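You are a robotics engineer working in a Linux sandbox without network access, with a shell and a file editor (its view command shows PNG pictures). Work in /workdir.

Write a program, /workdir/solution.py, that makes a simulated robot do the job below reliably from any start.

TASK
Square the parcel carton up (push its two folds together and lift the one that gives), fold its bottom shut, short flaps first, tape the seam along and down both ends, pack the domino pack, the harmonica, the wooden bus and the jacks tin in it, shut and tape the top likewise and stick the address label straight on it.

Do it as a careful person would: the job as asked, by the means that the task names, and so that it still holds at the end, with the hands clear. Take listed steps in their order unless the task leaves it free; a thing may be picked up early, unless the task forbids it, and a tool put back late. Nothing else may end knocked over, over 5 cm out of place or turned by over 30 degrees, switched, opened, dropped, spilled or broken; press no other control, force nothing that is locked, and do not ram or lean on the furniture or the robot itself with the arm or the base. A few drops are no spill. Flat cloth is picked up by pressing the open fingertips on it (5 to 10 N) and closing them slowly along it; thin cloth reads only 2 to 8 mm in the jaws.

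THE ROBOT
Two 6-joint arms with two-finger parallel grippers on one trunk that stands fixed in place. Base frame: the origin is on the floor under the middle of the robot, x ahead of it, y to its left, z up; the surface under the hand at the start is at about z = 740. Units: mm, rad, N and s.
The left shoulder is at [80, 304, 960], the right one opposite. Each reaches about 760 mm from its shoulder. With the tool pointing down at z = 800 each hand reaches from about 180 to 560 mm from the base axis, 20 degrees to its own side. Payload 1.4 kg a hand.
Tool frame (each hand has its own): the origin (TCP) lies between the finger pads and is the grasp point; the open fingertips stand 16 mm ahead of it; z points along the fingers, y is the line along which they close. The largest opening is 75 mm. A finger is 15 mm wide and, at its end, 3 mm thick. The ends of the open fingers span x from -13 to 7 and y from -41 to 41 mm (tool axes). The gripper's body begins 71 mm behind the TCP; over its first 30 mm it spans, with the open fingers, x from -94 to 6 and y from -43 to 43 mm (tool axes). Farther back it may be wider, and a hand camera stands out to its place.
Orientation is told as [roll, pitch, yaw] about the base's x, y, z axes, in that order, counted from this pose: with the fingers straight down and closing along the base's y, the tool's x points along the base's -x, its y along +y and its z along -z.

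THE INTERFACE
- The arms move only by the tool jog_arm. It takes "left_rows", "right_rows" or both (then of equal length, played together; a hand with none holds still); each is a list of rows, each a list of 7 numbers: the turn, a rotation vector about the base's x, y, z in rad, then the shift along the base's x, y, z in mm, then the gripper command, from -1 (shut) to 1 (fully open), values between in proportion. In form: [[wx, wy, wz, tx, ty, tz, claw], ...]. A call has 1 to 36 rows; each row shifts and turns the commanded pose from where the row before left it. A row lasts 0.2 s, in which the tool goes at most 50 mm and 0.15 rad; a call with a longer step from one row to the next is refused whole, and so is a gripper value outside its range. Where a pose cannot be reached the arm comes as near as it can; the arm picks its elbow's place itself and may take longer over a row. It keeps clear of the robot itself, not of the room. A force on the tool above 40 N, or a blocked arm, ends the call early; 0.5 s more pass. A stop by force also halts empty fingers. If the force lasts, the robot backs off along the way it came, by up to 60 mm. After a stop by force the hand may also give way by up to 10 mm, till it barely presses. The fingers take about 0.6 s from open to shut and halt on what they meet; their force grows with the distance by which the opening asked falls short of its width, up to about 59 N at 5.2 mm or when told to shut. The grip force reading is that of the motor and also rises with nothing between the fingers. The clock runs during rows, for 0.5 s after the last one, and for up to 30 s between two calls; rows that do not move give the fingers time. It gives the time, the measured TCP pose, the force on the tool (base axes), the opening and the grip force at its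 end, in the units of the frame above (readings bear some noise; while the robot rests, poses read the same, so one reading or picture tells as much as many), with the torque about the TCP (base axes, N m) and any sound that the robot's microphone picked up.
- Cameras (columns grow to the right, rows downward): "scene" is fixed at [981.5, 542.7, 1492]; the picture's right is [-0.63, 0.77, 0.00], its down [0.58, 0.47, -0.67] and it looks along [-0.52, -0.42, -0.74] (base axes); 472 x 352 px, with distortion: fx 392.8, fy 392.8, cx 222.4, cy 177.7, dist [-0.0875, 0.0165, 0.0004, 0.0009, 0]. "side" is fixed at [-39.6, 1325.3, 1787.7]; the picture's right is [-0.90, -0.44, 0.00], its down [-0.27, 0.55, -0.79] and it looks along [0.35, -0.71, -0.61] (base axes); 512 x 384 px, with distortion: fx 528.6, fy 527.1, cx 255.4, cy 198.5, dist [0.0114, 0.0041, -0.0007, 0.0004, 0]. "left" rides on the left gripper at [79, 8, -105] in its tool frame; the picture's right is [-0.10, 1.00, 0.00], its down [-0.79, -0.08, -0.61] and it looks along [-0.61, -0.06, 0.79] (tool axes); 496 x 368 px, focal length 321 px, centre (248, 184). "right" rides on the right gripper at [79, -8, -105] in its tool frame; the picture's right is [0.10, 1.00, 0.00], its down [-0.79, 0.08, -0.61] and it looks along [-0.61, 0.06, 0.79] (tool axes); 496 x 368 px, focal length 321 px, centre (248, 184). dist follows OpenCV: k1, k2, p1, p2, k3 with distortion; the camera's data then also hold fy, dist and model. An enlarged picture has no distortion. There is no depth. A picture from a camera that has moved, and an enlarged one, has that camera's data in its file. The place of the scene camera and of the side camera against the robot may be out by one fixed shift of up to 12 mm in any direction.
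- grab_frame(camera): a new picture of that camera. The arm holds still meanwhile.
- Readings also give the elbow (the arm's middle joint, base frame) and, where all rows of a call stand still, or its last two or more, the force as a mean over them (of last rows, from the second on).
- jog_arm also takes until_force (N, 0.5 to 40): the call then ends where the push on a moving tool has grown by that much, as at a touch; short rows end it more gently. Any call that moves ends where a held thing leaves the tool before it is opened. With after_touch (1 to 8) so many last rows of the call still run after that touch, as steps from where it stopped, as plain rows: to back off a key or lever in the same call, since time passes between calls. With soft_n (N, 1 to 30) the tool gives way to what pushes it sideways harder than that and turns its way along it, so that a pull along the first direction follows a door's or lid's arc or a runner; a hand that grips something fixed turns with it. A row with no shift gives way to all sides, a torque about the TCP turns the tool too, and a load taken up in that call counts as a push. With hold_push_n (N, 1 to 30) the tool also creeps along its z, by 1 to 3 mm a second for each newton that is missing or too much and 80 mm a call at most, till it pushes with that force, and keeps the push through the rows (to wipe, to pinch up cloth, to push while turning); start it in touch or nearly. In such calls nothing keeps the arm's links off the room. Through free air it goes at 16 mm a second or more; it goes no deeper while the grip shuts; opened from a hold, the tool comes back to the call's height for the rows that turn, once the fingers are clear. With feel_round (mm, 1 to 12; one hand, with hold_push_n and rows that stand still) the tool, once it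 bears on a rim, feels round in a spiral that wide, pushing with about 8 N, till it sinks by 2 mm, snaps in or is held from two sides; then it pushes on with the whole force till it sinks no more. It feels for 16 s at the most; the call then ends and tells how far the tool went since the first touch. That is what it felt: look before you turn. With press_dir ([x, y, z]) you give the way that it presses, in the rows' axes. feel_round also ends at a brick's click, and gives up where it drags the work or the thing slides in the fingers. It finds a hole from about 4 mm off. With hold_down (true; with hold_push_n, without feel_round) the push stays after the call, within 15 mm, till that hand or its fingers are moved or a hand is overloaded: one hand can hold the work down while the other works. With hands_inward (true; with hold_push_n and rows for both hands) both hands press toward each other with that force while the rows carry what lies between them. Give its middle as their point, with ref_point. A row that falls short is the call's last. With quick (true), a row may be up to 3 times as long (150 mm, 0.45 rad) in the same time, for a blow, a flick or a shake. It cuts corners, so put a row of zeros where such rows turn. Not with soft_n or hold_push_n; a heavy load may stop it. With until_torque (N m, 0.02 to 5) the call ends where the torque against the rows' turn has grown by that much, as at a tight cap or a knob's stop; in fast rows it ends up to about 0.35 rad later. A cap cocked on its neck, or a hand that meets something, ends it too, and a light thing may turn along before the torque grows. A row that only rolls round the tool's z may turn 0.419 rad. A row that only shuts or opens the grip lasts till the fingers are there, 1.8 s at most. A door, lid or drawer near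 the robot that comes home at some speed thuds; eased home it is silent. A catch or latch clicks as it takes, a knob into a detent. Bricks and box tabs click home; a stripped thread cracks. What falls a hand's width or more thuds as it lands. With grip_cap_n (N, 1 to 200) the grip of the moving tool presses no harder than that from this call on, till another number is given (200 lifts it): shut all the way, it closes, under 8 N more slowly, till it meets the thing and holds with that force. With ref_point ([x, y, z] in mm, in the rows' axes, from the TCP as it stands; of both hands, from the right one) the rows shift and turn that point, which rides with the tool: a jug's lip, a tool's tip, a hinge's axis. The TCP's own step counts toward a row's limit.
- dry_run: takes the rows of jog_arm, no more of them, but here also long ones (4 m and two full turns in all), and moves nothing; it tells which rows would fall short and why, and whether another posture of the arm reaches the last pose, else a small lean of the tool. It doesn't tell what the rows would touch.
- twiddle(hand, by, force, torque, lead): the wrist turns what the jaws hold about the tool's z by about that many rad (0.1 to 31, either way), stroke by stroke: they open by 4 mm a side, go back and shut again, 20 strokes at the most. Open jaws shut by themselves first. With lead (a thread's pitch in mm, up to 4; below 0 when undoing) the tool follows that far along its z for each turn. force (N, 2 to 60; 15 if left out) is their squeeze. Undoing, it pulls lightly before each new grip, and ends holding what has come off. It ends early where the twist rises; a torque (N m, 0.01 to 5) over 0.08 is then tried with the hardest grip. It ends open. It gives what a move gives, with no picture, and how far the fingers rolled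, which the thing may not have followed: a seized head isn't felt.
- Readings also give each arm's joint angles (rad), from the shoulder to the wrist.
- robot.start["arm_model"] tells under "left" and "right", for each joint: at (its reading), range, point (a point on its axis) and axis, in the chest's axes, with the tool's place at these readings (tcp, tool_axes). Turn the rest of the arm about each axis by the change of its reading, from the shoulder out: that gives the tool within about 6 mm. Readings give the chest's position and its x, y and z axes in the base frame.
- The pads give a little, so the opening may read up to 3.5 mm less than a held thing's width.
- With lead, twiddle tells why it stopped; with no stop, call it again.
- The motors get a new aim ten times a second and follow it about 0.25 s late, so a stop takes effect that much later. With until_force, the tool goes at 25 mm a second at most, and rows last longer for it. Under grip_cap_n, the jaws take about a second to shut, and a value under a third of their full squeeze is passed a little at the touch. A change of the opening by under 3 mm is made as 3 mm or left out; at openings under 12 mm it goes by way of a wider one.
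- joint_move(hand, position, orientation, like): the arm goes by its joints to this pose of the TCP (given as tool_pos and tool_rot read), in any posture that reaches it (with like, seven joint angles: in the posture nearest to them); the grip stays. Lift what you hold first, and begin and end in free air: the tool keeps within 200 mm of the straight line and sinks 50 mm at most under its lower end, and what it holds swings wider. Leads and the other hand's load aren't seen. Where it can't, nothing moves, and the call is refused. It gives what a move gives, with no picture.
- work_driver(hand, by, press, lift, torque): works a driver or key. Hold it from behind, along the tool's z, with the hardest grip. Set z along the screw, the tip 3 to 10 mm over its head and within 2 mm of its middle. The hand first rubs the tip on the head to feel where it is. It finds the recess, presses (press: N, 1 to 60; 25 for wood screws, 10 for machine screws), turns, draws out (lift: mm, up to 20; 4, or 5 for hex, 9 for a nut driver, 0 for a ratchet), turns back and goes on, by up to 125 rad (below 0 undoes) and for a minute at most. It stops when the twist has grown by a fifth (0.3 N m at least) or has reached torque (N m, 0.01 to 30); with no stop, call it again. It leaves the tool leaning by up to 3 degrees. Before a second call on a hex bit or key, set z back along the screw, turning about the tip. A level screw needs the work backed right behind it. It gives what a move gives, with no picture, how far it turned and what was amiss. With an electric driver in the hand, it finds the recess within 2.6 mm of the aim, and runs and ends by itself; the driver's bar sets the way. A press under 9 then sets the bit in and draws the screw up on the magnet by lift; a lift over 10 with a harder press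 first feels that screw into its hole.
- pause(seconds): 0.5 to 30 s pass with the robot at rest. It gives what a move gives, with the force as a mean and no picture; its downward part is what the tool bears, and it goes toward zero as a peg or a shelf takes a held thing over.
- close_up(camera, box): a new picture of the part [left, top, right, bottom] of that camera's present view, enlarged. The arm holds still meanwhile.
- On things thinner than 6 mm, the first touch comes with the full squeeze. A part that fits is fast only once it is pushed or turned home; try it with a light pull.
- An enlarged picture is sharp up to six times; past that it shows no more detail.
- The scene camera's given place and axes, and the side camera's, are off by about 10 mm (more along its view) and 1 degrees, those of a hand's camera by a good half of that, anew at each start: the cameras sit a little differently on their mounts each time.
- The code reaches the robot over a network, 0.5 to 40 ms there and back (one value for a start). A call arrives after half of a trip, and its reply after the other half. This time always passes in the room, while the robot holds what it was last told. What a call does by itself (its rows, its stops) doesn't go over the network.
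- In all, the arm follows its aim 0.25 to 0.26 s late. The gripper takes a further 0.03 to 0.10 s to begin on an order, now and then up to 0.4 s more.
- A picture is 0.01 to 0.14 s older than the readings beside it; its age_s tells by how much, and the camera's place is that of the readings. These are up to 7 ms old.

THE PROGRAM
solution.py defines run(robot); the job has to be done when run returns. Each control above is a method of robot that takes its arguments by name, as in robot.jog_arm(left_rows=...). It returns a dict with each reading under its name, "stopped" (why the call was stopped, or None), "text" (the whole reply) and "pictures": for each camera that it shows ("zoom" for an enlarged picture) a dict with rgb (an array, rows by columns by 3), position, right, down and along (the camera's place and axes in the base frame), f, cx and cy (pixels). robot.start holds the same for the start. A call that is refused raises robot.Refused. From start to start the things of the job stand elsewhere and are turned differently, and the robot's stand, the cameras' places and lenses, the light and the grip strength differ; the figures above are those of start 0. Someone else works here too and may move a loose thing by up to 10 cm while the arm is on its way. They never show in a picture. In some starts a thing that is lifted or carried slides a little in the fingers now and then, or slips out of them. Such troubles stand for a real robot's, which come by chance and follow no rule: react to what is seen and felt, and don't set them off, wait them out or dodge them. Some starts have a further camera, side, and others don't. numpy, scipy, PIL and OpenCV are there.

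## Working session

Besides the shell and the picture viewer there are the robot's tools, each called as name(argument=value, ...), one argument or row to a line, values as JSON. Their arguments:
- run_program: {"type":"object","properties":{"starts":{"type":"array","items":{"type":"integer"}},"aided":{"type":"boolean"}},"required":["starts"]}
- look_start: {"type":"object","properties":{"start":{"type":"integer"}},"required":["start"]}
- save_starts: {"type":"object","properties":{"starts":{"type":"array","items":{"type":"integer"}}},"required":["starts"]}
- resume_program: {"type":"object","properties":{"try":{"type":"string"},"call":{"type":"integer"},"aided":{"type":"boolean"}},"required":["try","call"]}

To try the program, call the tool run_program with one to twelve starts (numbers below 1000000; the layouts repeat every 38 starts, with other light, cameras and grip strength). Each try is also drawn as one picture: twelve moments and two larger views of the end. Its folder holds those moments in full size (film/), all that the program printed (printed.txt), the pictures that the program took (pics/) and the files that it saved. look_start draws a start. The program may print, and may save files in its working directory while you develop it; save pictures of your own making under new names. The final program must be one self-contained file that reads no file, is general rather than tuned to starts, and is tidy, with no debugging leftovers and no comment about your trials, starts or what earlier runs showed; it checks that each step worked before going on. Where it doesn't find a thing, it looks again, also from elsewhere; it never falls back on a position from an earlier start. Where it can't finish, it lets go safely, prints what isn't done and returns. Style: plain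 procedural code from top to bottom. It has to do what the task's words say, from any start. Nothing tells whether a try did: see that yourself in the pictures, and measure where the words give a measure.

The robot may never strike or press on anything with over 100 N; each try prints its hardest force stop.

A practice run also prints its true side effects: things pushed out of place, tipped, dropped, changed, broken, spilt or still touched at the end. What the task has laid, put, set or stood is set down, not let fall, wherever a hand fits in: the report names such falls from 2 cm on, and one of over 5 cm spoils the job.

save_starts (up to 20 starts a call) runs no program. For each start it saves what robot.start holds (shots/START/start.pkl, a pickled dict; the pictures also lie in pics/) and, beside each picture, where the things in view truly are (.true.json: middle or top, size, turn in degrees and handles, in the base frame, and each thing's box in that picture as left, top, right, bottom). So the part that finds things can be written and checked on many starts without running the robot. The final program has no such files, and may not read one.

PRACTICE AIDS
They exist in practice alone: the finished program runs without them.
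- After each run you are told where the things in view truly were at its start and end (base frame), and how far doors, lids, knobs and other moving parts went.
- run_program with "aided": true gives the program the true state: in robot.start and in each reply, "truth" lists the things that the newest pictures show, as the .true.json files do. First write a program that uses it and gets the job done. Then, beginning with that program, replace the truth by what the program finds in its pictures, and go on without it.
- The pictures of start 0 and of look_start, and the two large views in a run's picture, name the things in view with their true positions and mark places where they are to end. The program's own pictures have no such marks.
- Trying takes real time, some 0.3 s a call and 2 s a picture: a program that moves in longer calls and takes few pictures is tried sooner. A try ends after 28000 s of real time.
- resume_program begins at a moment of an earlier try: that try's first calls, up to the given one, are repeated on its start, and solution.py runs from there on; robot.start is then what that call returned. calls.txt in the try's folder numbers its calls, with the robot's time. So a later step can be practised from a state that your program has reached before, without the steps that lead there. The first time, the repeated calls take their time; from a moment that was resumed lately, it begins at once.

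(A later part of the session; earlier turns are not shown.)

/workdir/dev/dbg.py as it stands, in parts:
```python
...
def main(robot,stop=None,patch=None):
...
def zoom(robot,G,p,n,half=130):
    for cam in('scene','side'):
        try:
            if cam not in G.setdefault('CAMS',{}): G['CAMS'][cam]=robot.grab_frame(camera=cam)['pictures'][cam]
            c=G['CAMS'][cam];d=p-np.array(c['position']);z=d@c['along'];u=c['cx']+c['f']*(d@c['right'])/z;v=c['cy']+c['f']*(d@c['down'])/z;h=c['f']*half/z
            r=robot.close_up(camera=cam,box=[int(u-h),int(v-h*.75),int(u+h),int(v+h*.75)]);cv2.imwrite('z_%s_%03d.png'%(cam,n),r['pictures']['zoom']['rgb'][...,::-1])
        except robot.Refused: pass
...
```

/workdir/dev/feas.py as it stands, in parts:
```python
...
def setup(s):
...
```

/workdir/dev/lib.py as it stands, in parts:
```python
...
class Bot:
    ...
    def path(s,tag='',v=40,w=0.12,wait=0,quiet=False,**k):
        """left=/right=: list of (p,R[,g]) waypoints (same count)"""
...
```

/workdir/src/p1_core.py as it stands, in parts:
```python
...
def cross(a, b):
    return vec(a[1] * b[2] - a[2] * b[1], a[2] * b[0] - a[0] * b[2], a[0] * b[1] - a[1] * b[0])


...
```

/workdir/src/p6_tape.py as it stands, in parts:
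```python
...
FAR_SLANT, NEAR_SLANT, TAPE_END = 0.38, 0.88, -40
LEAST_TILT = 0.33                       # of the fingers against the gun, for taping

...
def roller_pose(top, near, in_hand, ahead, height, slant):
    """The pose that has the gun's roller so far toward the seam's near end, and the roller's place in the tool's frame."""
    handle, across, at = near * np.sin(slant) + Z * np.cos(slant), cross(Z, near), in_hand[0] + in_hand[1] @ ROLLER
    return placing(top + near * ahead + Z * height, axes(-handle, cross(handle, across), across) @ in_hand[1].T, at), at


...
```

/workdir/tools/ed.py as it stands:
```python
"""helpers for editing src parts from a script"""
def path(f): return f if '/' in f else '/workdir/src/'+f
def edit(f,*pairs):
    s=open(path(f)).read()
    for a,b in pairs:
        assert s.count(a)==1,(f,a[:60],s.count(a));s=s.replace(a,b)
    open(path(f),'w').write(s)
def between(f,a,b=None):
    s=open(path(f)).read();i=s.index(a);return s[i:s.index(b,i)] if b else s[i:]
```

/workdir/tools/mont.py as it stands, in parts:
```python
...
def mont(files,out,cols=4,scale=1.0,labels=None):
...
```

```bash
cd /workdir; cat src/p5_carton.py
```

```text
# ---------------------------------------------------------------- the carton
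# A carton is told by its stance and eight figures: x, y, yaw, the angle between its walls, and the
# folds of the two short and the two long flaps at the end that is worked on.

SQUARE, FLAT_SHEAR = np.pi / 2, 0.035
HALF_LONG, HALF_SHORT = (LONG + CARD) / 2, (SHORT + CARD) / 2
HINGE_RISE = (SHORT_WALL / 2, SHORT_WALL / 2, LONG_WALL / 2, LONG_WALL / 2)
RIM = -LONG_WALL / 2 - FLAP
LOWER_FINGER = vec(0, -FULL_OPENING / 2, 16)


def carton_frame(stance, figures):
    """The carton's middle, its long way, the way across, and the way to the end that is worked on."""
    x, y, yaw, shear = figures[:4]
    along = heading(yaw)
    if stance == "lying":
        return vec(x, y, BOARD_TOP + CARD / 2 + HALF_SHORT * np.sin(shear)), along, Z, cross(Z, along)
    height = LONG_WALL / 2 + (FLAP if stance == "on flaps" else CARD / 2)
    return vec(x, y, BOARD_TOP + height), along, cross(along, Z), Z


def walls(stance, figures):
    """Middle and outward direction of the two short and the two long walls."""
    middle, along, across, _ = carton_frame(stance, figures)
    sine, cosine = np.sin(figures[3]), np.cos(figures[3])
    return ([(middle + s * HALF_LONG * along, s * (along * sine + across * cosine)) for s in (1, -1)]
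            + [(middle + s * HALF_SHORT * (across * sine - along * cosine), s * across) for s in (1, -1)])


def carton_solid(stance, figures):
    up, solid = carton_frame(stance, figures)[3], []
    other_end = SQUARE if stance == "on bottom" else 0
    for (middle, out), rise, length, fold in zip(walls(stance, figures), HINGE_RISE, (SHORT, SHORT, LONG, LONG), figures[4:]):
        edge = cross(up, out)
        solid.append((middle, axes(out, edge, up), vec(CARD / 2, length / 2 + CARD / 2, rise)))
        for way, angle in ((up, fold), (-up, other_end)):
            flap, face = way * np.cos(angle) - out * np.sin(angle), out * np.cos(angle) + way * np.sin(angle)
            solid.append((middle + way * rise + flap * FLAP / 2, axes(face, edge, flap), vec(CARD, length - 6, FLAP) / 2))
    return solid


def expect_carton(stance=None, place=None, yaw=None, shear=None, short=None, long=None):
    """Note what a step should have made of the carton."""
    figures = state["carton"][1].copy()
    for part, value in ((slice(0, 2), place), (2, yaw), (3, shear), (slice(4, 6), short), (slice(6, 8), long)):
        if value is not None:
            figures[part] = value
    state["carton"] = stance or state["carton"][0], figures
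    state["solids"]["carton"] = carton_solid(*state["carton"])


def doubt_carton():
    """Till it is seen again, keep clear of the carton both as it should be and as it was."""
    state["solids"]["carton"] = carton_solid(*state["carton"]) + carton_solid(*state["seen"])


def card_signal(view):
    """The view and its signal for card; as card and wood look alike, the part over the board counts most."""
    over_board = cv2.erode(silhouette(view, board_solid(*state["board"])), np.ones((7, 7)))
    view = dict(view, free=view["free"] * np.where(over_board, 1, 0.25).astype(np.float32))
    card, other = ["card", "shaded card", "orange"], ["board", "white", "black", "steel"]
    return view, np.where(over_board, signal(view, card + ["wood"], other, ["gun"]), signal(view, card, other + ["wood"], ["gun"]))


def fit_carton(views, signals, stance, guess, spread, doubt):
    rough = fit_shape(views, signals, lambda f: carton_solid(stance, [*f, *guess[3:]]), guess[:3], doubt * vec(24, 24, 0.16), 10)[0]
    return stance, fit_shape(views, signals, lambda f: carton_solid(stance, f), vec(*rough, *guess[3:]), spread, 22)[0]


def see_carton(shear=0.0, short=0.0, long=0.0):
    """Measure the carton, which is as expected or still as last seen; the arguments tell how unsure its angles are."""
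    guesses, views = [state["carton"], state["seen"]], []
    if guesses[0][0] == guesses[1][0] and (np.abs(guesses[0][1] - guesses[1][1]) < vec(30, 30, *[0.3] * 6)).all():
        guesses.pop()
    for toward, doubt in ((1.2, 1), (0.6, 4), (1.7, 6)):
        views += look({hand: carton_frame(*state["carton"])[0] + Z * 25 for hand in HANDS}, 450, toward)
        weighted, signals = zip(*map(card_signal, views))
        fits = [fit_carton(weighted, signals, *guess, vec(6, 6, 0.04, shear, short, short, long, long), doubt) for guess in guesses]
        best = max(fits, key=lambda fit: covered(weighted, signals, carton_solid(*fit)))
        report("carton", views, best, likeness(weighted, signals, carton_solid(*best)))
        if likeness(weighted, signals, carton_solid(*best)) > 0.55:
            state["carton"] = state["seen"] = best
            state["views"] = views
            expect_carton()
            return best[1]
    raise RuntimeError("the carton is not where or how it should be")


def carton_place():
    return vec(*state["carton"][1][:2], wrap(state["carton"][1][2], np.pi))


def hinges(kind):
    """Each hand's short or long flap of the standing carton: its hinge's middle, the way out, and its number."""
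    numbers = (0, 1) if kind == "short" else (2, 3)
    sides = walls(*state["carton"])
    chosen = {hand: max(numbers, key=lambda k: SIDE[hand] * sides[k][1][1]) for hand in HANDS}
    return {hand: (sides[k][0] + Z * HINGE_RISE[k], sides[k][1], k) for hand, k in chosen.items()}


def flap_face(hinge, fold):
    """The outward direction of a flap's outer face."""
    return hinge[1] * np.cos(fold) + Z * np.sin(fold)


def on_flap(hinge, fold, radius, gap):
    return hinge[0] + flap_face(hinge, fold + SQUARE) * radius + flap_face(hinge, fold) * gap


def leaning_in(hand, out, lean):
    """Turns a tool that points down so that it leans against a face that looks along `out`."""
    return rot(Z * (azimuth(SIDE[hand] * out) - SQUARE)) @ rot(X * -SIDE[hand] * lean)


def pointing(toward, tilt):
    """Fingers tilted from straight down toward an azimuth."""
    return rot(Z * toward) @ rot(Y * -tilt) @ DOWN


def both(pose_of, *steps):
    return {hand: [pose_of(hand, *step) for step in steps] for hand in HANDS}


def work_place(yaw):
    """Where (x, y, yaw) the carton is put so that the hands reach it and it stays clear of gun and feeder."""
    x, y, _ = state["board"]
    return vec(max(420, x - 92), np.clip(0, y - 70, y + 40 + 60 * np.cos(yaw)), yaw)


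def press_down(goals, force, at=TIP):
    """Bring fingertips down on a surface at about these poses; returns by how much it lay higher."""
    move({hand: [pose, pushing(hand, pose, -force * Z, at)] for hand, pose in goals.items()}, 4, wait=1)
    return {hand: (tool_pose(hand)[0] + tool_pose(hand)[1] @ at - p - R @ at)[2] for hand, (p, R) in goals.items()}


def note_flat(flat):
    state["carton"] = state["seen"] = "lying", raised_tube(flat, FLAT_SHEAR)
    state["solids"]["carton"] = flat_solid(*flat)


def flat_place():
    """Where (x, y, yaw) the lying carton is, or would be if it were folded flat."""
    x, y, yaw, shear = state["carton"][1][:4]
    return vec(*(vec(x, y) - heading(yaw)[:2] * SHORT / 2 * (1 - np.cos(shear))), yaw - SQUARE)


def see_flat():
    """Measure the flat carton."""
    flat, views = flat_place(), []
    for toward, doubt in ((1.0, 1), (0.4, 4)):
        views += look({hand: vec(*flat[:2], BOARD_TOP) + Y * 60 * SIDE[hand] for hand in HANDS}, 360, toward, 1.2)
        weighted, signals = zip(*map(card_signal, views))
        found = fit_shape(weighted, signals, lambda f: flat_solid(*f), flat, vec(25, 25, 0.1) * doubt, 10)[0]
        found, quality = fit_shape(weighted, signals, lambda f: flat_solid(*f), found, vec(4, 4, 0.02), 10)
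        report("flat", views, found, quality)
        if quality > 0.8:
            note_flat(found)
            return found
    raise RuntimeError("the flat carton is not to be seen")


def slide_flat(goal):
    """Slide the flat carton to the goal (x, y, yaw) under two fingertips."""
    start = flat_place()

    def pose(hand, share, force=0, height=0):
        x, y, yaw = start + (goal - start) * share
        spot = vec(x, y, BOARD_TOP + 11 + height) + rot(Z * yaw) @ vec(-10, 120 * SIDE[hand], 0)
        return pushing(hand, within_reach(hand, placing(spot, pointing(-0.4 * SIDE[hand], 0.15)), 0.25), -force * Z)

    travel({hand: pose(hand, 0, height=45) for hand in HANDS}, opening=0)
    move(both(pose, (0,), (0, 6)), 6, wait=1)
    held = {hand: tip_place(hand) - pose(hand, 0)[0] for hand in HANDS}
    move(both(pose, *[(share, 6) for share in (0.25, 0.5, 0.75, 1)]), 10)
    for _ in range(2):
        lags = {hand: level(pose(hand, 1)[0] + held[hand] - tip_place(hand)) for hand in HANDS}
        play({hand: [(state["aim"][hand][0] + lags[hand], state["aim"][hand][1], 0)] for hand in HANDS}, 8, 0.12)
    move({hand: [within_reach(hand, raised(tool_pose(hand), by), margin) for by, margin in ((3, 0), (50, 0.1))] for hand in HANDS}, 15)
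    note_flat(goal)


def pin_pose(flat, forward, height):
    """The left fingertip at the free rim of the flat carton's lower layer."""
    Q = rot(Z * flat[2])
    return placing(vec(*flat[:2], BOARD_TOP) + Q @ vec(RIM + forward, 65, height), Q @ rot(Y * -0.65) @ rot(Z * -SQUARE) @ DOWN)


def shovel_pose(flat, inward, height, angle=0.0):
    """One open finger of the right hand at the fold that gives."""
    Q, lean, pitch = rot(Z * flat[2]), np.interp(angle, (0, 0.4), (0.58, 1)), np.interp(angle, (1.4, 1.75), (-0.45, 0.15))
    spot = vec(*flat[:2], BOARD_TOP) + Q @ vec(RIM + 30, inward - (LONG + SHORT) / 2, height)
    return placing(spot, Q @ rot(X * lean) @ rot(Y * pitch) @ DOWN, LOWER_FINGER)


def raised_tube(flat, shear):
    middle = flat[:2] + heading(flat[2] + SQUARE)[:2] * SHORT / 2 * (1 - np.cos(shear))
    return vec(*middle, flat[2] + SQUARE, shear, 0, 0, 0, 0)


def room_to_raise(flat):
    """The free room round both hands and the carton while its fold is raised."""
    boxes = obstacles(("table", "carton"))
    tube = as_balls(flat_solid(*flat) + carton_solid("lying", raised_tube(flat, np.radians(124))), (np.zeros(3), np.eye(3)))
    return min(room_for("left", pin_pose(flat, -12, 0), boxes, 0), distances(tube[:, :3], boxes).min(),
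               room_for("right", shovel_pose(flat, -8, 0), boxes, FULL_OPENING),
               room_for("right", shovel_pose(flat, 28, 55, 0.4), boxes, FULL_OPENING), 100 * (0.32 - abs(flat[2] + 0.08)))


def lift_fold():
    """Hold the lower layer down by its free rim, and raise the fold that gives well past upright."""
    flat, radius, finger = flat_place(), 147, LOWER_FINGER
    Q = rot(Z * flat[2])

    def pin(forward, height):
        return pin_pose(flat, forward, height)

    def shovel(inward, height):
        return shovel_pose(flat, inward, height)

    def lifting(angle):
        r = radius - 17 * min(angle, 0.7) - np.interp(angle, (1.2, 1.6), (0, 5))
        force = Q @ (1.5 * (angle < 1.5) * vec(0, np.cos(angle), -np.sin(angle)) + vec(0, np.sin(angle), np.cos(angle)))
        return pushing("right", shovel_pose(flat, 14 + radius - r * np.cos(angle), 1.5 + r * np.sin(angle), angle), force, finger)

    state["opening"].update(left=0, right=FULL_OPENING)
    travel({"left": pin(-12, 35), "right": shovel(-8, 35)})
    pin_floor = press_down({"left": pin(-12, 0)}, 4)["left"]
    shovel_floor = 4 + press_down({"right": shovel(-8, 4)}, 2.5, finger)["right"]
    settle({"left": pin(-12, pin_floor + 6.5)}, 6)
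    move({"left": [pin(8, pin_floor + 6.5), pin(8, pin_floor + 2)]}, 5)
    move({"left": [pushing("left", tool_pose("left"), Q @ vec(3, 0, -15))]}, 10)
    move({"right": [shovel(-8, shovel_floor + 1), shovel(14, shovel_floor + 1)]}, 5)
    sweep = [lifting(angle) for angle in np.radians([*range(10, 121, 10), 124])]
    move({"right": sweep}, 12)
    command("pause", seconds=8)
    move({"right": sweep[-2:5:-1]}, 12)
    shift("right", Q @ vec(0, -50, 10), 15)
    shift("right", Q @ vec(0, -40, 70))
    p, R = tool_pose("left")
    move({"left": [(p + Q @ vec(-4, 0, 15), R), (p + Q @ vec(-30, 0, 100), R), (p + Q @ vec(-35, 30, 190), R)]}, 25)
    state["carton"] = "lying", raised_tube(flat, 1.25)
    expect_carton()


def stand_up():
    """Take the lying tube by its upper long flap and stand it on its other end."""
    stance, figures = state["carton"]
    shear, yaw, goal, last_yaw = figures[3], figures[2] - SQUARE, work_place(SQUARE)[:2], -0.25
    hinge = walls(stance, figures)[2][0] - heading(yaw) * LONG_WALL / 2

    def holding(hinge, yaw, slope, free):
        frame = rot(Z * yaw) @ rot(Y * slope)
        fingers = vec(np.cos(0.7), np.sin(0.7), 0)
        return hinge - frame @ vec(free, 10, 0), frame @ axes(cross(-Z, fingers), -Z, fingers)

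    def tipped(angle, lift):
        tall, deep = SHORT + CARD, LONG_WALL + FLAP
        out = tall * np.sin(angle) - deep * np.cos(angle) - HALF_SHORT
        height = (tall * np.sin(shear) + CARD / 2) * np.cos(angle) + deep * np.sin(angle) + lift
        return holding(vec(*goal, BOARD_TOP) + rot(Z * last_yaw) @ vec(out, -HALF_SHORT * np.cos(shear), height),
                       last_yaw, min(angle + 0.15, SQUARE), 60)

    p, R = holding(hinge, yaw, 0.6, 52)
    ahead, left = heading(yaw), heading(yaw + SQUARE)
    p = vec(*p[:2], hinge[2] + 6) - 6 * ahead
    park("left")
    travel({"right": (p - 50 * ahead - 40 * left + 50 * Z, R)}, opening=56)
    move({"right": [(p - 35 * ahead - 20 * left, R), (p, R)]}, 25)
    move({"right": [(p + Z * 5, R, 37), (p + Z * 15, R, 19), (p + Z * 35, R, 0), (p + Z * 60, R),
                    (p + Z * 90 - 10 * ahead, R)]}, wait=1, grip_cap_n=200)
    if jaw_width("right") > 1:
        move({"right": [tipped(*step) for step in ((0.75, 15), (0.95, 12), (1.15, 2), (1.3, -1), (1.45, -3), (1.57, -5))]},
             25, 0.1, wait=1)
        expect_carton("on flaps", goal, last_yaw + SQUARE)
    grip(["right"], 45)
    p, R = tool_pose("right")
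    move({"right": [within_reach("right", (p - 55 * R[:, 2], R))]})


def true_up(beyond, back):
    """Hold the standing tube by its short flaps, shear it beyond square so that its creases set, and bring it back."""
    stance, (x, y, yaw, shear) = state["carton"][0], state["carton"][1][:4]
    yaw, goal = wrap(yaw - SQUARE, np.pi) + SQUARE, work_place(SQUARE)[:2]
    rim = carton_frame(*state["carton"])[0][2] + SHORT_WALL / 2 + FLAP

    def pose(hand, place, yaw, shear, height):
        spot = vec(*place, rim + height) + SIDE[hand] * HALF_LONG * heading(yaw)
        return within_reach(hand, (spot, pointing(yaw + shear - np.pi, 0.55)), 0.03)

    travel({hand: pose(hand, (x, y), yaw, shear, 40) for hand in HANDS}, opening=45)
    move(both(pose, ((x, y), yaw, shear, -15)), 20)
    grip(HANDS, 0, 5, grip_cap_n=200)
    if min(map(jaw_width, HANDS)) > 1:
        move(both(pose, *[(goal, 1.36 - 0.3 * (a - SQUARE), a, -13) for a in np.linspace(SQUARE, beyond, 4)]), 15, 0.08)
        command("pause", seconds=8)
        move(both(pose, *[(goal, SQUARE - 0.55 * (a - SQUARE), a, -14) for a in np.linspace(beyond, back, 4)]), 15, 0.08)
        expect_carton(stance, goal, SQUARE, SQUARE)
    grip(HANDS, 45, 5)
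    move({hand: [within_reach(hand, raised(tool_pose(hand), 55))] for hand in HANDS})


def turn_carton(place):
    """Slide and turn the standing carton, held by an upright long flap with the right hand."""
    goal, last_yaw = place[:2], place[2]
    middle, yaw = carton_frame(*state["carton"])[0], wrap(state["carton"][1][2] - 0.8, np.pi) + 0.8

    def pose(share, back=0, lift=0):
        along = heading(yaw + (last_yaw - yaw) * share)
        spot = middle + vec(*(goal - middle[:2]) * share, LONG_WALL / 2 + 60 + lift) + HALF_SHORT * cross(along, Z)
        fingers = along * np.sin(0.7) - Z * np.cos(0.7)
        return within_reach("right", (spot - back * fingers, axes(cross(cross(Z, along), fingers), cross(Z, along), fingers)), 0.03)

    park("left")
    travel({"right": pose(0, 60, 15)}, opening=42)
    move({"right": [pose(0)]}, 25)
    grip(["right"], 0, grip_cap_n=200)
    if jaw_width("right") > 1:
        move({"right": [pose(share, lift=1) for share in np.linspace(0, 1, 6)]}, 20, 0.1)
        expect_carton(place=goal, yaw=last_yaw)
    grip(["right"], 42)
    p, R = tool_pose("right")
    move({"right": [within_reach("right", (p - 60 * R[:, 2], R))]})


def fold_short_flaps(farthest):
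    """Fold both short flaps at once, so far past flat that they spring back no higher than flat."""
    hinge = hinges("short")

    def pose(hand, degrees, force=0, radius=52, gap=0):
        fold, face = np.radians(degrees), flap_face(hinge[hand], np.radians(degrees))
        lean = np.interp(degrees, (0, 45, 90, 120, 150), (1.05, 0.9, 0.72, 0.6, 0.42))
        R = (rot(face * -SIDE[hand] * 0.3 * max(0, 1 - degrees / 60)) @ leaning_in(hand, hinge[hand][1], lean)
             @ rot(Z * -SIDE[hand] * SQUARE) @ DOWN)
        at = vec(np.interp(degrees, (55, 85), (-5, 6)), 0, 16)
        touching = placing(on_flap(hinge[hand], fold, radius, gap + CARD / 2), R, at)
        return within_reach(hand, touching) if gap else pushing(hand, touching, -force * face, at)

    travel({hand: pose(hand, 0, gap=30) for hand in HANDS}, opening=48)
    move(both(pose, *[(a, min(a / 4, 5)) for a in (5, *range(15, farthest - 5, 15), farthest)]), 10)
    command("pause", seconds=6)
    move(both(pose, (135,), (120,), (100,), (80,), (60,), (10, 0, 95, 20)), 15)
    expect_carton(shear=SQUARE, short=SQUARE)


def fold_long_flap(hand):
    """Crease one long flap while the other hand braces the opposite wall."""
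    hinge, other = hinges("long"), OTHER[hand]

    def pose(hand, degrees, radius, gap, lean):
        R = leaning_in(hand, hinge[hand][1], lean) @ rot(Y * -0.24) @ DOWN
        return within_reach(hand, placing(on_flap(hinge[hand], np.radians(degrees), radius, gap + 2.5), R))

    def folding(degrees, gap=0):
        lean = np.interp(degrees, (0, 20, 45, 90), (1.35, 1.25, 0.9, 0.55))
        return pose(hand, degrees, np.interp(degrees, (10, 50), (46, 52)), gap, lean)

    def bracing(gap):
        return pose(other, 0, -9, gap, 1.25)

    travel({each: pose(each, 0, 85, 30, 0.95) for each in HANDS}, opening=0)
    settle({hand: folding(0, 25), other: bracing(25)}, 30)
    move({hand: [folding(0, 3)], other: [bracing(-3)]}, 10)
    move({hand: [folding(a, -3) for a in (10, 20, 35, 50, 70, 85, 97)]}, 10)
    command("pause", seconds=6)
    move({hand: [folding(70), folding(45), folding(20, 25)], other: [bracing(gap) for gap in (10, 25, 25)]}, 15)
    state["carton"][1][4 + hinge[hand][2]] = 0.9
    expect_carton()


def turn_over():
    """Lift the carton between two fingertips near one lower end, so that it swings round, and tip it on its bottom."""
    middle, along = carton_frame(*state["carton"])[:2]
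    near, goal = -along * np.sign(along[0]), work_place(0)[:2]
    grasp, reach = middle + 30 * near - 58 * Z, vec(HALF_LONG + CARD / 2 + 30, LONG_WALL / 2 + CARD / 2 + 58)
    edge = vec(*goal, BOARD_TOP) + near * (HALF_LONG + CARD / 2)

    def pose(hand, point, gap=0, force=0):
        out = SIDE[hand] * cross(near, Z)
        R = leaning_in(hand, out, 0.78) @ rot(Y * -0.24) @ DOWN
        return pushing(hand, placing(point + out * (HALF_SHORT + CARD + gap), R), -force * out)

    def above_edge(angle, lift):
        return edge + (norm(reach) + lift) * (Z * np.cos(angle) - near * np.sin(angle))

    travel({hand: pose(hand, grasp + Z * 20, 30) for hand in HANDS}, opening=0)
    move(both(pose, (grasp, 20), (grasp, 3)), 15)
    move(both(pose, (grasp, 0, 5)), 4, wait=2)
    last = above_edge(np.arctan2(*reach), -2)
    for point in (vec(*grasp[:2], BOARD_TOP + norm(reach) + 15), above_edge(0.15, 15)):
        move(both(pose, (point, 0, 5)), 10, wait=3)
    move(both(pose, *[(above_edge(angle, -2), 0, 5) for angle in (0.2, 0.45, 0.7)], (last, 0, 5)), 8, wait=1)
    move(both(pose, (last,)), 5)
    move(both(pose, (last, 30)), 15)
    expect_carton("on bottom", goal + 20 * near[:2], short=0, long=0)
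```

```bash
cd /workdir/dev; cat > /tmp/sl.py <<'E'
import sys;sys.path.insert(0,'/workdir/dev')
from feas import *
def f(s):
    G,S,W,T=setup(s);o='%2d %s'%(s,S['board'][:2].round());tilt=G['gun_tilt'](G['handy_place'](S['gun']));ih=G['gun_in_hand'](tilt);o+=' tilt %.2f'%tilt
    for st in('on flaps','on bottom'):
        S['carton']=(st,np.r_[400,0,0,1.57,0,0,0,0]);o+=' |'
        for sl,end in((.38,-40),(.28,-42),(.2,-44)):
            G['FAR_SLANT'],G['TAPE_END']=sl,end;p=G['taping_place'](ih);o+=' %3.0f(%.0f,%.0f,%.2f)'%(G['room_to_tape'](p,ih,12),*p)
    return o
from multiprocessing import Pool
for o in Pool(2).imap(f,[0,1,3,7,9,14,15,17,19,24,26,28,33,35,36,37]): print(o,flush=True)
E
OMP_NUM_THREADS=1 timeout 500 python3 /tmp/sl.py
```

```text
 0 [518.  73.] tilt 0.80 |  21(400,-52,0.30) -12(400,-52,0.15) -28(410,-52,0.05) |  11(420,-52,0.40)   3(400,-52,0.35)  -6(400,-37,0.20)
 1 [412.  78.] tilt 0.80 |  22(400,-47,0.30) -13(400,-47,0.15) -29(410,-47,0.05) |  10(420,-47,0.40)   2(400,-47,0.35)  -4(400,-47,0.20)
 3 [506.  -6.] tilt 0.80 |  23(420,-85,0.20)   7(400,-100,0.15) -23(400,-100,0.05) |  11(430,-70,0.35)   3(410,-70,0.30)  -7(430,-100,0.05)
 7 [507.  94.] tilt 0.80 |  15(400,-31,0.30) -16(400,-31,0.15) -30(410,-31,0.05) |   7(420,-31,0.40)  -1(400,-1,0.30)  -7(400,-31,0.20)
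 9 [499. -84.] tilt 0.80 |  23(420,-85,0.20)   7(400,-100,0.15) -23(400,-100,0.05) |  11(430,-70,0.35)   3(410,-70,0.30)  -7(430,-100,0.05)
14 [351.  45.] tilt 0.45 |  18(400,-65,0.25)  12(400,-80,0.15)   5(400,-80,0.10) |   1(440,-65,0.25)  -7(400,-50,0.30) -14(400,-80,0.20)
15 [508.  79.] tilt 0.80 |  22(400,-46,0.30) -14(400,-46,0.15) -29(410,-46,0.05) |  10(420,-46,0.40)   2(400,-46,0.35)  -4(400,-46,0.20)
17 [509. -33.] tilt 0.80 |  23(420,-85,0.20)   7(400,-100,0.15) -23(400,-100,0.05) |  11(430,-70,0.35)   3(410,-70,0.30)  -7(430,-100,0.05)
19 [ 456. -111.] tilt 0.80 |  23(420,-85,0.20)   7(400,-100,0.15) -23(400,-100,0.05) |  11(430,-70,0.35)   3(410,-70,0.30)  -7(430,-100,0.05)
24 [455. -70.] tilt 0.80 |  23(420,-85,0.20)   7(400,-100,0.15) -23(400,-100,0.05) |  11(430,-70,0.35)   3(410,-70,0.30)  -7(430,-100,0.05)
26 [456. -20.] tilt 0.80 |  23(420,-85,0.20)   7(400,-100,0.15) -23(400,-100,0.05) |  11(430,-70,0.35)   3(410,-70,0.30)  -7(430,-100,0.05)
28 [505. -20.] tilt 0.80 |  23(420,-85,0.20)   7(400,-100,0.15) -23(400,-100,0.05) |  11(430,-70,0.35)   3(410,-70,0.30)  -7(430,-100,0.05)
33 [541.  23.] tilt 0.80 |  23(421,-85,0.20) -10(421,-100,0.05) -34(421,-100,0.05) |  11(431,-70,0.35)   3(421,-85,0.25)  -7(431,-100,0.05)
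35 [403. -80.] tilt 0.80 |  23(420,-85,0.20)   7(400,-100,0.15) -23(400,-100,0.05) |  11(430,-70,0.35)   3(410,-70,0.30)  -7(430,-100,0.05)
36 [418. -73.] tilt 0.80 |  23(420,-85,0.20)   7(400,-100,0.15) -23(400,-100,0.05) |  11(430,-70,0.35)   3(410,-70,0.30)  -7(430,-100,0.05)
37 [406.  -9.] tilt 0.80 |  23(420,-85,0.20)   7(400,-100,0.15) -23(400,-100,0.05) |  11(430,-70,0.35)   3(410,-70,0.30)  -7(430,-100,0.05)
```

```bash
cd /workdir/dev; cat > /tmp/sl.py <<'E'
import sys;sys.path.insert(0,'/workdir/dev')
from feas import *
def det(G,S,p,ih):
    vec=G['vec'];top=vec(*p[:2],G['carton_frame'](*S['carton'])[0][2]+(G['LONG_WALL']+G['CARD'])/2);w=G['ROLLER_AT_WALL'];o=''
    for step in((-w-12,G['TAPE_END'],G['FAR_SLANT']),(w,8,.88),(w,-40,.88)):
        q,m=G['motor_joints']('right',G['roller_pose'](top,-G['heading'](p[2]),ih,*step)[0]);d=np.minimum(q-G['JOINT_LOW'],G['JOINT_HIGH']-q)
        o+=' %3.0f%s'%(100*m,'J%d'%(d.argmin()+1) if d.min()<m+.01 else 'st')
    return o+' own %3.0f'%(G['own_room']('right',q,G['arm_balls']('right',q,G['hand_balls']('right',22)))+10)
def f(s):
    G,S,W,T=setup(s);o='%2d %s'%(s,S['board'][:2].round())
    for tilt in(.2,.35,.5,.65,.8,.95):
      ih=G['gun_in_hand'](tilt);o+='\n  tilt %.2f'%tilt
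      for st in('on flaps','on bottom'):
        S['carton']=(st,np.r_[400,0,0,1.57,0,0,0,0]);o+=' |'
        G['FAR_SLANT'],G['TAPE_END']=.22,-40;p=G['taping_place'](ih);o+=' %3.0f(%.0f,%4.0f,%.2f)'%(G['room_to_tape'](p,ih,12),*p)+det(G,S,p,ih)
    return o
from multiprocessing import Pool
for o in Pool(2).imap(f,[7,3,33,0]): print(o,flush=True)
E
OMP_NUM_THREADS=1 timeout 500 python3 /tmp/sl.py
```

```text
 7 [507.  94.]
  tilt 0.20 |  -7(410, -31,0.15)  11J6   5J6   5J6 own  76 | -11(410, -31,0.20)  18J5   3J3  -6J3 own  19
  tilt 0.35 |  -1(400, -31,0.15)  24J6  10J6   9J3 own  61 |  -4(440,  -1,0.10)   7J6   2J6   0J3 own  32
  tilt 0.50 |  -8(400, -31,0.10)  21J6   1J6   1J6 own  60 |  -6(430,  -1,0.10)  15J6   2J6  -4J3 own  31
  tilt 0.65 | -14(400, -31,0.10)  24J6  -3J6  -3J6 own  67 |  -7(430, -31,0.10)  26J6   5J6  -5J3 own  36
  tilt 0.80 | -27(410, -31,0.05)  12st -16J6 -16J6 own  88 |  -7(400, -31,0.20)  35J6   8J6  -1J3 own  14
  tilt 0.95 | -39(400, -31,0.10) -26st -26J6 -26J6 own  88 | -21(400, -31,0.20)  27st  -5J6  -5J6 own  22
 3 [506.  -6.]
  tilt 0.20 |  -0(410, -70,0.10)  18J5  14J6   4J3 own  58 | -11(450, -70,0.05)  14J6   3J3  -4J3 own  34
  tilt 0.35 |   6(400, -85,0.10)  32J5  30J6  12J3 own  41 | -12(450, -70,0.05)  27J6   5J3  -8J3 own  35
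  tilt 0.50 |   6(400, -85,0.10)  34J4  27J6  17J3 own  41 |  -9(420,-100,0.15)  32J4  20J3   3J3 own  19
  tilt 0.65 |  -2(400, -85,0.10)  25J4  19J6  17J2 own  48 |  -4(400, -70,0.25)  30J4  22J3   4J3 own   7
  tilt 0.80 | -23(400,-100,0.05)  22J4  -3J6  -3J6 own  44 |  -1(420, -70,0.15)  30st  20J3   1J3 own   7
  tilt 0.95 | -34(400,-100,0.10)  -0J4  -9J6  -9J6 own  38 |  -5(410, -70,0.20)  23st  19J2   6J2 own   5
33 [541.  23.]
  tilt 0.20 |  -1(421, -85,0.05)  18J5  12J6   4J3 own  59 | -11(451, -70,0.05)  14J6   3J3  -4J3 own  34
  tilt 0.35 |   3(421, -85,0.05)  33J6  18J6  10J3 own  52 | -12(451, -70,0.05)  27J6   5J3  -8J3 own  35
  tilt 0.50 |  -6(421, -70,0.05)  30J6  10J6  10J6 own  56 | -12(421, -85,0.15)  34st  14J3  -4J3 own  21
  tilt 0.65 | -26(421, -70,0.05)  19st   5J6   5J6 own  61 |  -5(421,-100,0.15)  32J4  21J3   2J3 own   6
  tilt 0.80 | -31(421,-100,0.05)  -7st   9J6   9J6 own  59 |  -1(431, -85,0.10)  30st  19J6   0J3 own   8
  tilt 0.95 | -36(421,-100,0.05) -27st  -8J6  -8J6 own  55 |  -7(421, -85,0.15)  23st  17J6   7J3 own   6
 0 [518.  73.]
  tilt 0.20 |  -0(400, -52,0.15)  18J5  14J6   4J3 own  60 |  -9(430, -22,0.15)   8J6   5J3  -1J3 own  27
  tilt 0.35 |   0(400, -37,0.15)  26J6  12J6   9J3 own  58 |  -5(450, -22,0.05)   7J6   2J6  -2J3 own  35
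  tilt 0.50 |  -4(400, -52,0.10)  29J6   8J6   8J6 own  51 |  -6(450, -22,0.05)  16J6   3J6  -3J3 own  37
  tilt 0.65 | -10(400, -52,0.10)  30J6   2J6   2J6 own  58 |  -6(400, -52,0.25)  30st  18J3  -1J3 own   9
  tilt 0.80 | -25(410, -52,0.05)  17st -13J6 -13J6 own  76 |  -4(400, -52,0.20)  40J4  18J6   0J3 own   2
  tilt 0.95 | -38(400, -52,0.15) -29st -12J6 -12J6 own  64 | -17(400, -52,0.20)  33J4   3J6   3J6 own   9
```

```bash
cd /workdir; python3 - <<'E'
import sys;sys.path.insert(0,'tools')
from ed import edit
edit('src/p6_tape.py',("""    handle, across, at = near * np.sin(slant) + Z * np.cos(slant), cross(Z, near), in_hand[0] + in_hand[1] @ ROLLER
""","""    way = rot(Z * np.interp(height, (-25, 0), (FAR_TWIST, 0)) * (ahead < 0)) @ near
    handle, across, at = way * np.sin(slant) + Z * np.cos(slant), cross(Z, way), in_hand[0] + in_hand[1] @ ROLLER
"""),("LEAST_TILT = 0.33 ","FAR_TWIST = -0.14                       # keeps the gun's side plate off the far wall's upper edge\nLEAST_TILT = 0.33 "))
E
cat > solution.py <<'E'
import sys;sys.path.insert(0,'/workdir/dev'); import dbg
def patch(G):
    settle=G['settle']
    def hooked(*a,**k):
        settle(*a,**k);V=sys._getframe(1).f_locals
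        if 'roll' not in V: return
        roll,w,S=V['roll'],V['wall'],G['state'];zoom=lambda:dbg.zoom(S['robot'],G,V['top']-110*V['near']-15*G['Z'],G['D']['n'],90)
        sl=G['FAR_SLANT'];S['heard']=''
        roll((-w-3,-42,sl,5),speed=4);zoom()
        for h in(-37,-32,-27,-22,-15): roll((-w-3,h,sl,5),speed=4)
        roll((-w, -8, 0.42, 2), (-w, 6, 0.45, 1.5));roll((3 - w, 17, 0.52, 0.5), (13 - w, 19, 0.58), (22 - w, 11.5, 0.6, 0, 5), (-60, 11.5, 0.65, 0, 7))
        zoom();raise KeyError('done')
    G.update(settle=hooked,FAR_SLANT=.34)
def run(robot): dbg.main(robot,patch=patch)
E
cat > tools/zz.py <<'E'
"""python tools/zz.py width RUN_startS... -> scene and side z_ pictures, a row per camera"""
import sys,glob;sys.path.insert(0,'/workdir/tools');import cv2;from mont import mont
w=int(sys.argv[1]);ims=[];lab=[]
for cam in('scene','side'):
  for d in sys.argv[2:]:
    for f in sorted(glob.glob(f'/workdir/runs/{d}/z_{cam}_*.png')):
        ims.append(cv2.resize(cv2.imread(f),(w,w*3//4),interpolation=cv2.INTER_AREA));lab.append(d[:3]+':'+d.split('start')[1]+'/'+f[-7:-4])
mont(ims,'/workdir/v/a.png',1000//w,1,lab)
E
```

```text
(no output)
```

resume_program(
  try="097_start104",
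  call=121,
  aided=false,
)

```text
start 104: the program ran to its end; ended at 439 s after 35 calls; force stops 0; side effects: parcel back bottom is still touched; parcel front bottom is still touched; parcel gun is still touched; picture: runs/099_start104/film.png
truly, at the start (base frame, mm): parcel carton middle [505.0, 55.0, 751.0], turned -90.0 degrees; domino pack middle [365.0, 387.0, 763.0], turned 179.0 degrees; parcel carton inside top [465.0, 55.0, 827.0], turned -90.0 degrees; harmonica middle [434.0, 256.0, 759.0], turned 135.0 degrees; wooden bus middle [454.0, -448.0, 764.0], turned 56.0 degrees; jacks tin middle [532.0, 405.0, 763.0], turned 100.0 degrees; address label middle [573.0, 290.0, 824.0], turned -90.0 degrees; red tape gun middle [489.0, -321.0, 778.0], turned 2.0 degrees; teal painting shirt middle [481.0, 579.0, 772.0], its own corners (two of the hem, then the upper outer ends) [[396.0, 565.0, 742.0], [473.0, 583.0, 741.0], [529.0, 481.0, 741.0], [424.0, 653.0, 741.0]], the middle of its top edge [571.0, 552.0, 742.0], 20% lying open; parcel carton right bottom flap middle [425.0, -130.0, 753.0], turned to -0.0 degrees (shut 90.0, open 0.0); parcel carton back bottom flap middle [421.0, -95.0, 760.0], turned to 0.0 degrees (shut 90.0, open 0.0); parcel carton right wall middle [505.0, -130.0, 753.0], turned to 2.0 degrees (shut 90.0, open 0.0); parcel carton back wall middle [505.0, -95.0, 760.0], turned to 178.0 degrees (shut 90.0, open 0.0)
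truly, at the end (base frame, mm): parcel carton middle [385.0, 2.0, 870.0], turned -162.0 degrees; domino pack middle [365.0, 387.0, 763.0], turned 179.0 degrees; parcel carton inside top [408.0, -71.0, 910.0], turned -162.0 degrees; harmonica middle [434.0, 256.0, 759.0], turned 135.0 degrees; wooden bus middle [454.0, -448.0, 764.0], turned 55.0 degrees; jacks tin middle [532.0, 405.0, 763.0], turned 100.0 degrees; address label middle [573.0, 290.0, 824.0], turned -90.0 degrees; parcel carton right bottom flap middle [335.0, -96.0, 910.0], turned to 92.6 degrees (shut 90.0, open 0.0); parcel carton right wall middle [298.0, -106.0, 870.0], turned to 87.4 degrees (shut 90.0, open 0.0); red tape gun middle [419.0, -67.0, 1071.0], turned 19.0 degrees; parcel carton back bottom flap middle [413.0, -110.0, 916.0], turned to 90.4 degrees (shut 90.0, open 0.0); parcel carton front bottom flap middle [396.0, -34.0, 916.0], turned to 90.4 degrees (shut 90.0, open 0.0); parcel carton back wall middle [425.0, -146.0, 870.0], turned to 92.6 degrees (shut 90.0, open 0.0); parcel carton right top flap middle [298.0, -105.0, 790.0], turned to 0.0 degrees (shut 90.0, open 0.0); parcel carton left bottom flap middle [475.0, -48.0, 910.0], turned to 92.8 degrees (shut 90.0, open 0.0); parcel carton back top flap middle [425.0, -147.0, 787.0], turned to -1.1 degrees (shut 90.0, open 0.0)
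truly, parts that move: parcel carton right bottom flap turns from 90 (shut) to 0 (open) degrees: -0 at the start, -0 to 92.6 on the way, 92.6 at the end; parcel carton back bottom flap turns from 90 (shut) to 0 (open) degrees: 0 at the start, 0 to 90.4 on the way, 90.4 at the end; parcel carton right wall turns from 90 (shut) to 0 (open) degrees: 2 at the start, 2 to 87.5 on the way, 87.4 at the end; parcel carton back wall turns from 90 (shut) to 0 (open) degrees: 178 at the start, 92.5 to 178 on the way, 92.6 at the end; parcel carton front bottom flap turns from 90 (shut) to 0 (open) degrees: 52.3 at the start, 52.3 to 90.4 on the way, 90.4 at the end; parcel carton left bottom flap turns from 90 (shut) to 0 (open) degrees: 92.8 at the start, 92.8 to 92.8 on the way, 92.8 at the end; parcel carton right top flap turns from 90 (shut) to 0 (open) degrees: 0 at the start, 0 to 0 on the way, 0 at the end; parcel carton back top flap turns from 90 (shut) to 0 (open) degrees: 2 at the start, -2 to 2.2 on the way, -1.1 at the end
CRASH tape the bottom KeyError('done')
```

```bash
cd /workdir; sed -n '/^\[140\]/,/^Trace\|\^\^/p' runs/099_start104/log.txt | cut -c1-150; python3 tools/zz.py 480 099_start104
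```

```text
[140] held gun q0.79 [-4.5 -1.2  0.4]
  [141] r r [ 501.  -23. 1053.] F[ 6.  1. -2.] w21.9 
  [142] r r [ 501.  -23. 1059.] F[-2. -0. -4.] w21.9 
  [143] r r [ 489.  -25. 1051.] F[ 8.  2. -2.] w21.9  heard: rip
[143] roller q0.00 along -120.0 side -0.8 up -46.8 psi 0.32 roll 0.00 yaw 0.14
  [144] r r [ 488.  -26. 1055.] F[ 3.  2. -6.] w21.9 
[144] roller q0.00 along -119.1 side -0.6 up -42.7 psi 0.32 roll 0.00 yaw 0.14
  [145] r r [ 488.  -26. 1061.] F[ 3.  1. -5.] w21.9  heard: rip
[145] roller q0.00 along -118.6 side 0.2 up -37.0 psi 0.32 roll 0.00 yaw 0.14
  [146] r r [ 488.  -26. 1066.] F[ 3.  1. -6.] w21.9 
[146] roller q0.00 along -118.5 side -0.0 up -31.8 psi 0.32 roll 0.00 yaw 0.14
  [147] r r [ 488.  -26. 1072.] F[ 2.  2. -6.] w21.9 
[147] roller q0.00 along -118.5 side 0.7 up -26.1 psi 0.32 roll 0.01 yaw 0.13
  [148] r r [ 488.  -28. 1077.] F[ 1.  1. -6.] w21.9 
[148] roller q0.00 along -117.8 side 1.5 up -20.6 psi 0.31 roll 0.01 yaw 0.09
  [149] r r [ 469.  -35. 1098.] F[-3.  1. -6.] w21.9 
[149] roller q0.00 along -119.6 side -0.8 up 4.4 psi 0.43 roll 0.00 yaw 0.00
  [150] r r [ 378.  -65. 1089.] F[3. 1. 5.] w21.9  heard: rip, rip
[150] roller q0.00 along -61.5 side 0.0 up 8.8 psi 0.65 roll 0.01 yaw -0.02
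Traceback (most recent call last):
```

View /workdir/v/a.png

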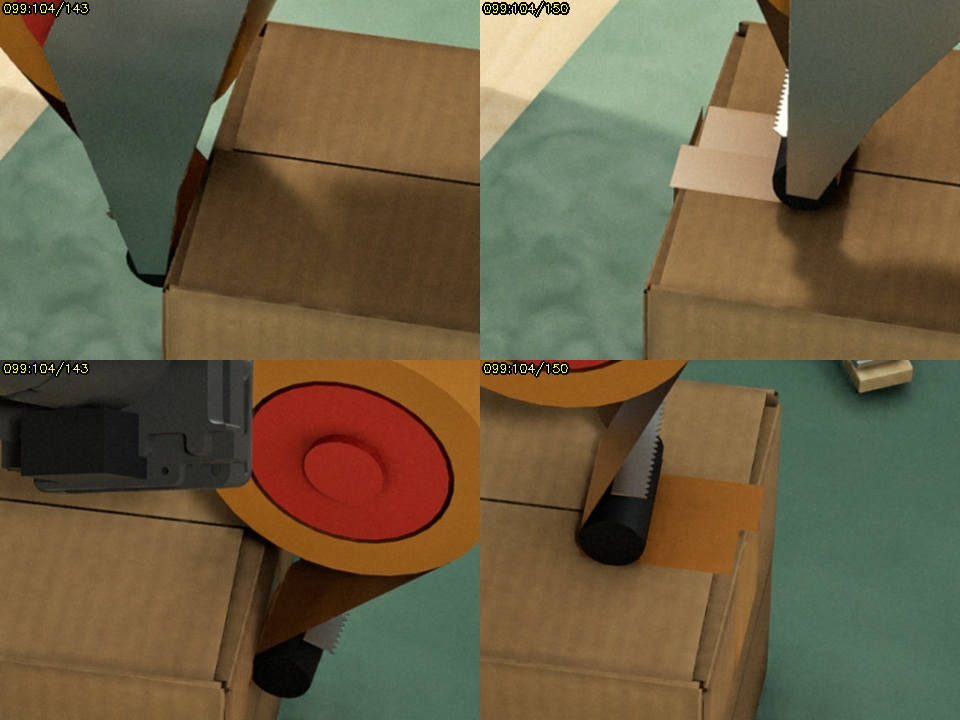

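```bash
cd /workdir; sed -i 's/FAR_SLANT=.34)/FAR_SLANT=.37,FAR_TWIST=-.28)/' solution.py; cat > /tmp/sl.py <<'E'
import sys;sys.path.insert(0,'/workdir/dev')
from feas import *
def f(s):
    G,S,W,T=setup(s);o='%2d %s'%(s,S['board'][:2].round());tilt=G['gun_tilt'](G['handy_place'](S['gun']));ih=G['gun_in_hand'](tilt);o+=' tilt %.2f'%tilt
    for st in('on flaps','on bottom'):
        S['carton']=(st,np.r_[400,0,0,1.57,0,0,0,0]);o+=' |'
        for sl,end in((.38,-42),(.35,-42),(.32,-42)):
            G['FAR_SLANT'],G['TAPE_END'],G['FAR_TWIST']=sl,end,-.19;p=G['taping_place'](ih);o+=' %3.0f(%.0f,%.0f,%.2f)'%(G['room_to_tape'](p,ih,12),*p)
    return o
from multiprocessing import Pool
for o in Pool(2).imap(f,[0,3,7,14,33]): print(o,flush=True)
E
OMP_NUM_THREADS=1 timeout 500 python3 /tmp/sl.py
```

```text
 0 [518.  73.] tilt 0.80 |  25(420,-37,0.40)  24(410,-37,0.40)  23(400,-37,0.40) |  19(460,-52,0.40)  16(450,-52,0.40)  14(440,-52,0.40)
 3 [506.  -6.] tilt 0.80 |  26(450,-100,0.25)  23(430,-70,0.30)  22(420,-70,0.30) |  23(460,-70,0.40)  19(460,-85,0.35)  16(460,-100,0.30)
 7 [507.  94.] tilt 0.80 |  23(420,-31,0.40)  22(410,-31,0.40)  20(400,-31,0.40) |  16(460,-31,0.40)  13(450,-31,0.40)  11(440,-31,0.40)
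14 [351.  45.] tilt 0.45 |  13(450,-50,0.30)  13(450,-50,0.30)  12(440,-50,0.30) |  21(460,-50,0.35)  19(460,-50,0.35)  18(460,-65,0.30)
33 [541.  23.] tilt 0.80 |  26(451,-100,0.25)  23(431,-70,0.30)  22(421,-70,0.30) |  23(461,-70,0.40)  20(461,-85,0.35)  16(461,-100,0.30)
```

resume_program(
  try="097_start104",
  call=121,
  aided=false,
)

```text
start 104: the program ran to its end; ended at 439 s after 35 calls; force stops 0; side effects: parcel back bottom is still touched; parcel front bottom is still touched; parcel gun is still touched; picture: runs/100_start104/film.png
truly, at the start (base frame, mm): parcel carton middle [505.0, 55.0, 751.0], turned -90.0 degrees; domino pack middle [365.0, 387.0, 763.0], turned 179.0 degrees; parcel carton inside top [465.0, 55.0, 827.0], turned -90.0 degrees; harmonica middle [434.0, 256.0, 759.0], turned 135.0 degrees; wooden bus middle [454.0, -448.0, 764.0], turned 56.0 degrees; jacks tin middle [532.0, 405.0, 763.0], turned 100.0 degrees; address label middle [573.0, 290.0, 824.0], turned -90.0 degrees; red tape gun middle [489.0, -321.0, 778.0], turned 2.0 degrees; teal painting shirt middle [481.0, 579.0, 772.0], its own corners (two of the hem, then the upper outer ends) [[396.0, 565.0, 742.0], [473.0, 583.0, 741.0], [529.0, 481.0, 741.0], [424.0, 653.0, 741.0]], the middle of its top edge [571.0, 552.0, 742.0], 20% lying open; parcel carton right bottom flap middle [425.0, -130.0, 753.0], turned to -0.0 degrees (shut 90.0, open 0.0); parcel carton back bottom flap middle [421.0, -95.0, 760.0], turned to 0.0 degrees (shut 90.0, open 0.0); parcel carton right wall middle [505.0, -130.0, 753.0], turned to 2.0 degrees (shut 90.0, open 0.0); parcel carton back wall middle [505.0, -95.0, 760.0], turned to 178.0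 degrees (shut 90.0, open 0.0)
truly, at the end (base frame, mm): parcel carton middle [385.0, 3.0, 870.0], turned -163.0 degrees; domino pack middle [365.0, 387.0, 763.0], turned 179.0 degrees; parcel carton inside top [408.0, -71.0, 910.0], turned -163.0 degrees; harmonica middle [434.0, 256.0, 759.0], turned 135.0 degrees; wooden bus middle [454.0, -448.0, 764.0], turned 55.0 degrees; jacks tin middle [532.0, 405.0, 763.0], turned 100.0 degrees; address label middle [573.0, 290.0, 824.0], turned -90.0 degrees; parcel carton right bottom flap middle [335.0, -95.0, 910.0], turned to 92.6 degrees (shut 90.0, open 0.0); parcel carton right wall middle [298.0, -105.0, 870.0], turned to 87.4 degrees (shut 90.0, open 0.0); red tape gun middle [420.0, -69.0, 1071.0], turned 19.0 degrees; parcel carton back bottom flap middle [413.0, -109.0, 916.0], turned to 90.4 degrees (shut 90.0, open 0.0); parcel carton front bottom flap middle [396.0, -34.0, 916.0], turned to 90.4 degrees (shut 90.0, open 0.0); parcel carton back wall middle [425.0, -146.0, 870.0], turned to 92.6 degrees (shut 90.0, open 0.0); parcel carton right top flap middle [298.0, -105.0, 790.0], turned to 0.0 degrees (shut 90.0, open 0.0); parcel carton left bottom flap middle [475.0, -48.0, 910.0], turned to 92.8 degrees (shut 90.0, open 0.0); parcel carton back top flap middle [425.0, -147.0, 787.0], turned to -1.4 degrees (shut 90.0, open 0.0)
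truly, parts that move: parcel carton right bottom flap turns from 90 (shut) to 0 (open) degrees: -0 at the start, -0 to 92.6 on the way, 92.6 at the end; parcel carton back bottom flap turns from 90 (shut) to 0 (open) degrees: 0 at the start, 0 to 90.4 on the way, 90.4 at the end; parcel carton right wall turns from 90 (shut) to 0 (open) degrees: 2 at the start, 2 to 87.4 on the way, 87.4 at the end; parcel carton back wall turns from 90 (shut) to 0 (open) degrees: 178 at the start, 92.6 to 178 on the way, 92.6 at the end; parcel carton front bottom flap turns from 90 (shut) to 0 (open) degrees: 52.3 at the start, 52.3 to 90.4 on the way, 90.4 at the end; parcel carton left bottom flap turns from 90 (shut) to 0 (open) degrees: 92.8 at the start, 92.8 to 92.8 on the way, 92.8 at the end; parcel carton right top flap turns from 90 (shut) to 0 (open) degrees: 0 at the start, 0 to 0 on the way, 0 at the end; parcel carton back top flap turns from 90 (shut) to 0 (open) degrees: 2 at the start, -1.9 to 2.3 on the way, -1.4 at the end
CRASH tape the bottom KeyError('done')
```

```bash
cd /workdir; sed -n '/^\[140\]/,/^Trace\|\^\^/p' runs/100_start104/log.txt | cut -c1-150
```

```text
[140] held gun q0.76 [-4.5 -0.5  0.6]
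  [141] r r [ 495.  -21. 1051.] F[ 3.  1. -3.] w21.9 
  [142] r r [ 497.  -21. 1054.] F[ 3.  1. -3.] w21.9 
  [143] r r [ 487.  -22. 1053.] F[ 8.  2. -2.] w21.9  heard: rip
[143] roller q0.00 along -122.3 side -0.0 up -43.9 psi 0.34 roll 0.01 yaw 0.28
  [144] r r [ 486.  -22. 1056.] F[ 4.  1. -6.] w21.9 
[144] roller q0.00 along -120.9 side -0.2 up -40.5 psi 0.34 roll 0.01 yaw 0.28
  [145] r r [ 487.  -23. 1061.] F[ 5.  2. -6.] w21.9  heard: rip
[145] roller q0.00 along -120.8 side 0.5 up -35.7 psi 0.34 roll 0.01 yaw 0.29
  [146] r r [ 486.  -23. 1067.] F[ 6.  1. -6.] w21.9 
[146] roller q0.00 along -120.5 side 0.1 up -30.1 psi 0.34 roll 0.01 yaw 0.28
  [147] r r [ 486.  -24. 1073.] F[ 2.  1. -5.] w21.9 
[147] roller q0.00 along -120.5 side 0.8 up -23.6 psi 0.34 roll 0.01 yaw 0.26
  [148] r r [ 485.  -27. 1080.] F[ 2.  1. -6.] w21.9  heard: rip
[148] roller q0.00 along -118.6 side 0.7 up -16.9 psi 0.33 roll 0.01 yaw 0.18
  [149] r r [ 470.  -36. 1102.] F[-3.  0. -6.] w21.9 
[149] roller q0.00 along -118.9 side -2.1 up 7.1 psi 0.42 roll -0.01 yaw 0.01
  [150] r r [ 379.  -67. 1091.] F[2. 1. 5.] w21.9  heard: rip, rip
[150] roller q0.00 along -62.1 side 1.0 up 10.3 psi 0.65 roll -0.00 yaw -0.01
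Traceback (most recent call last):
```

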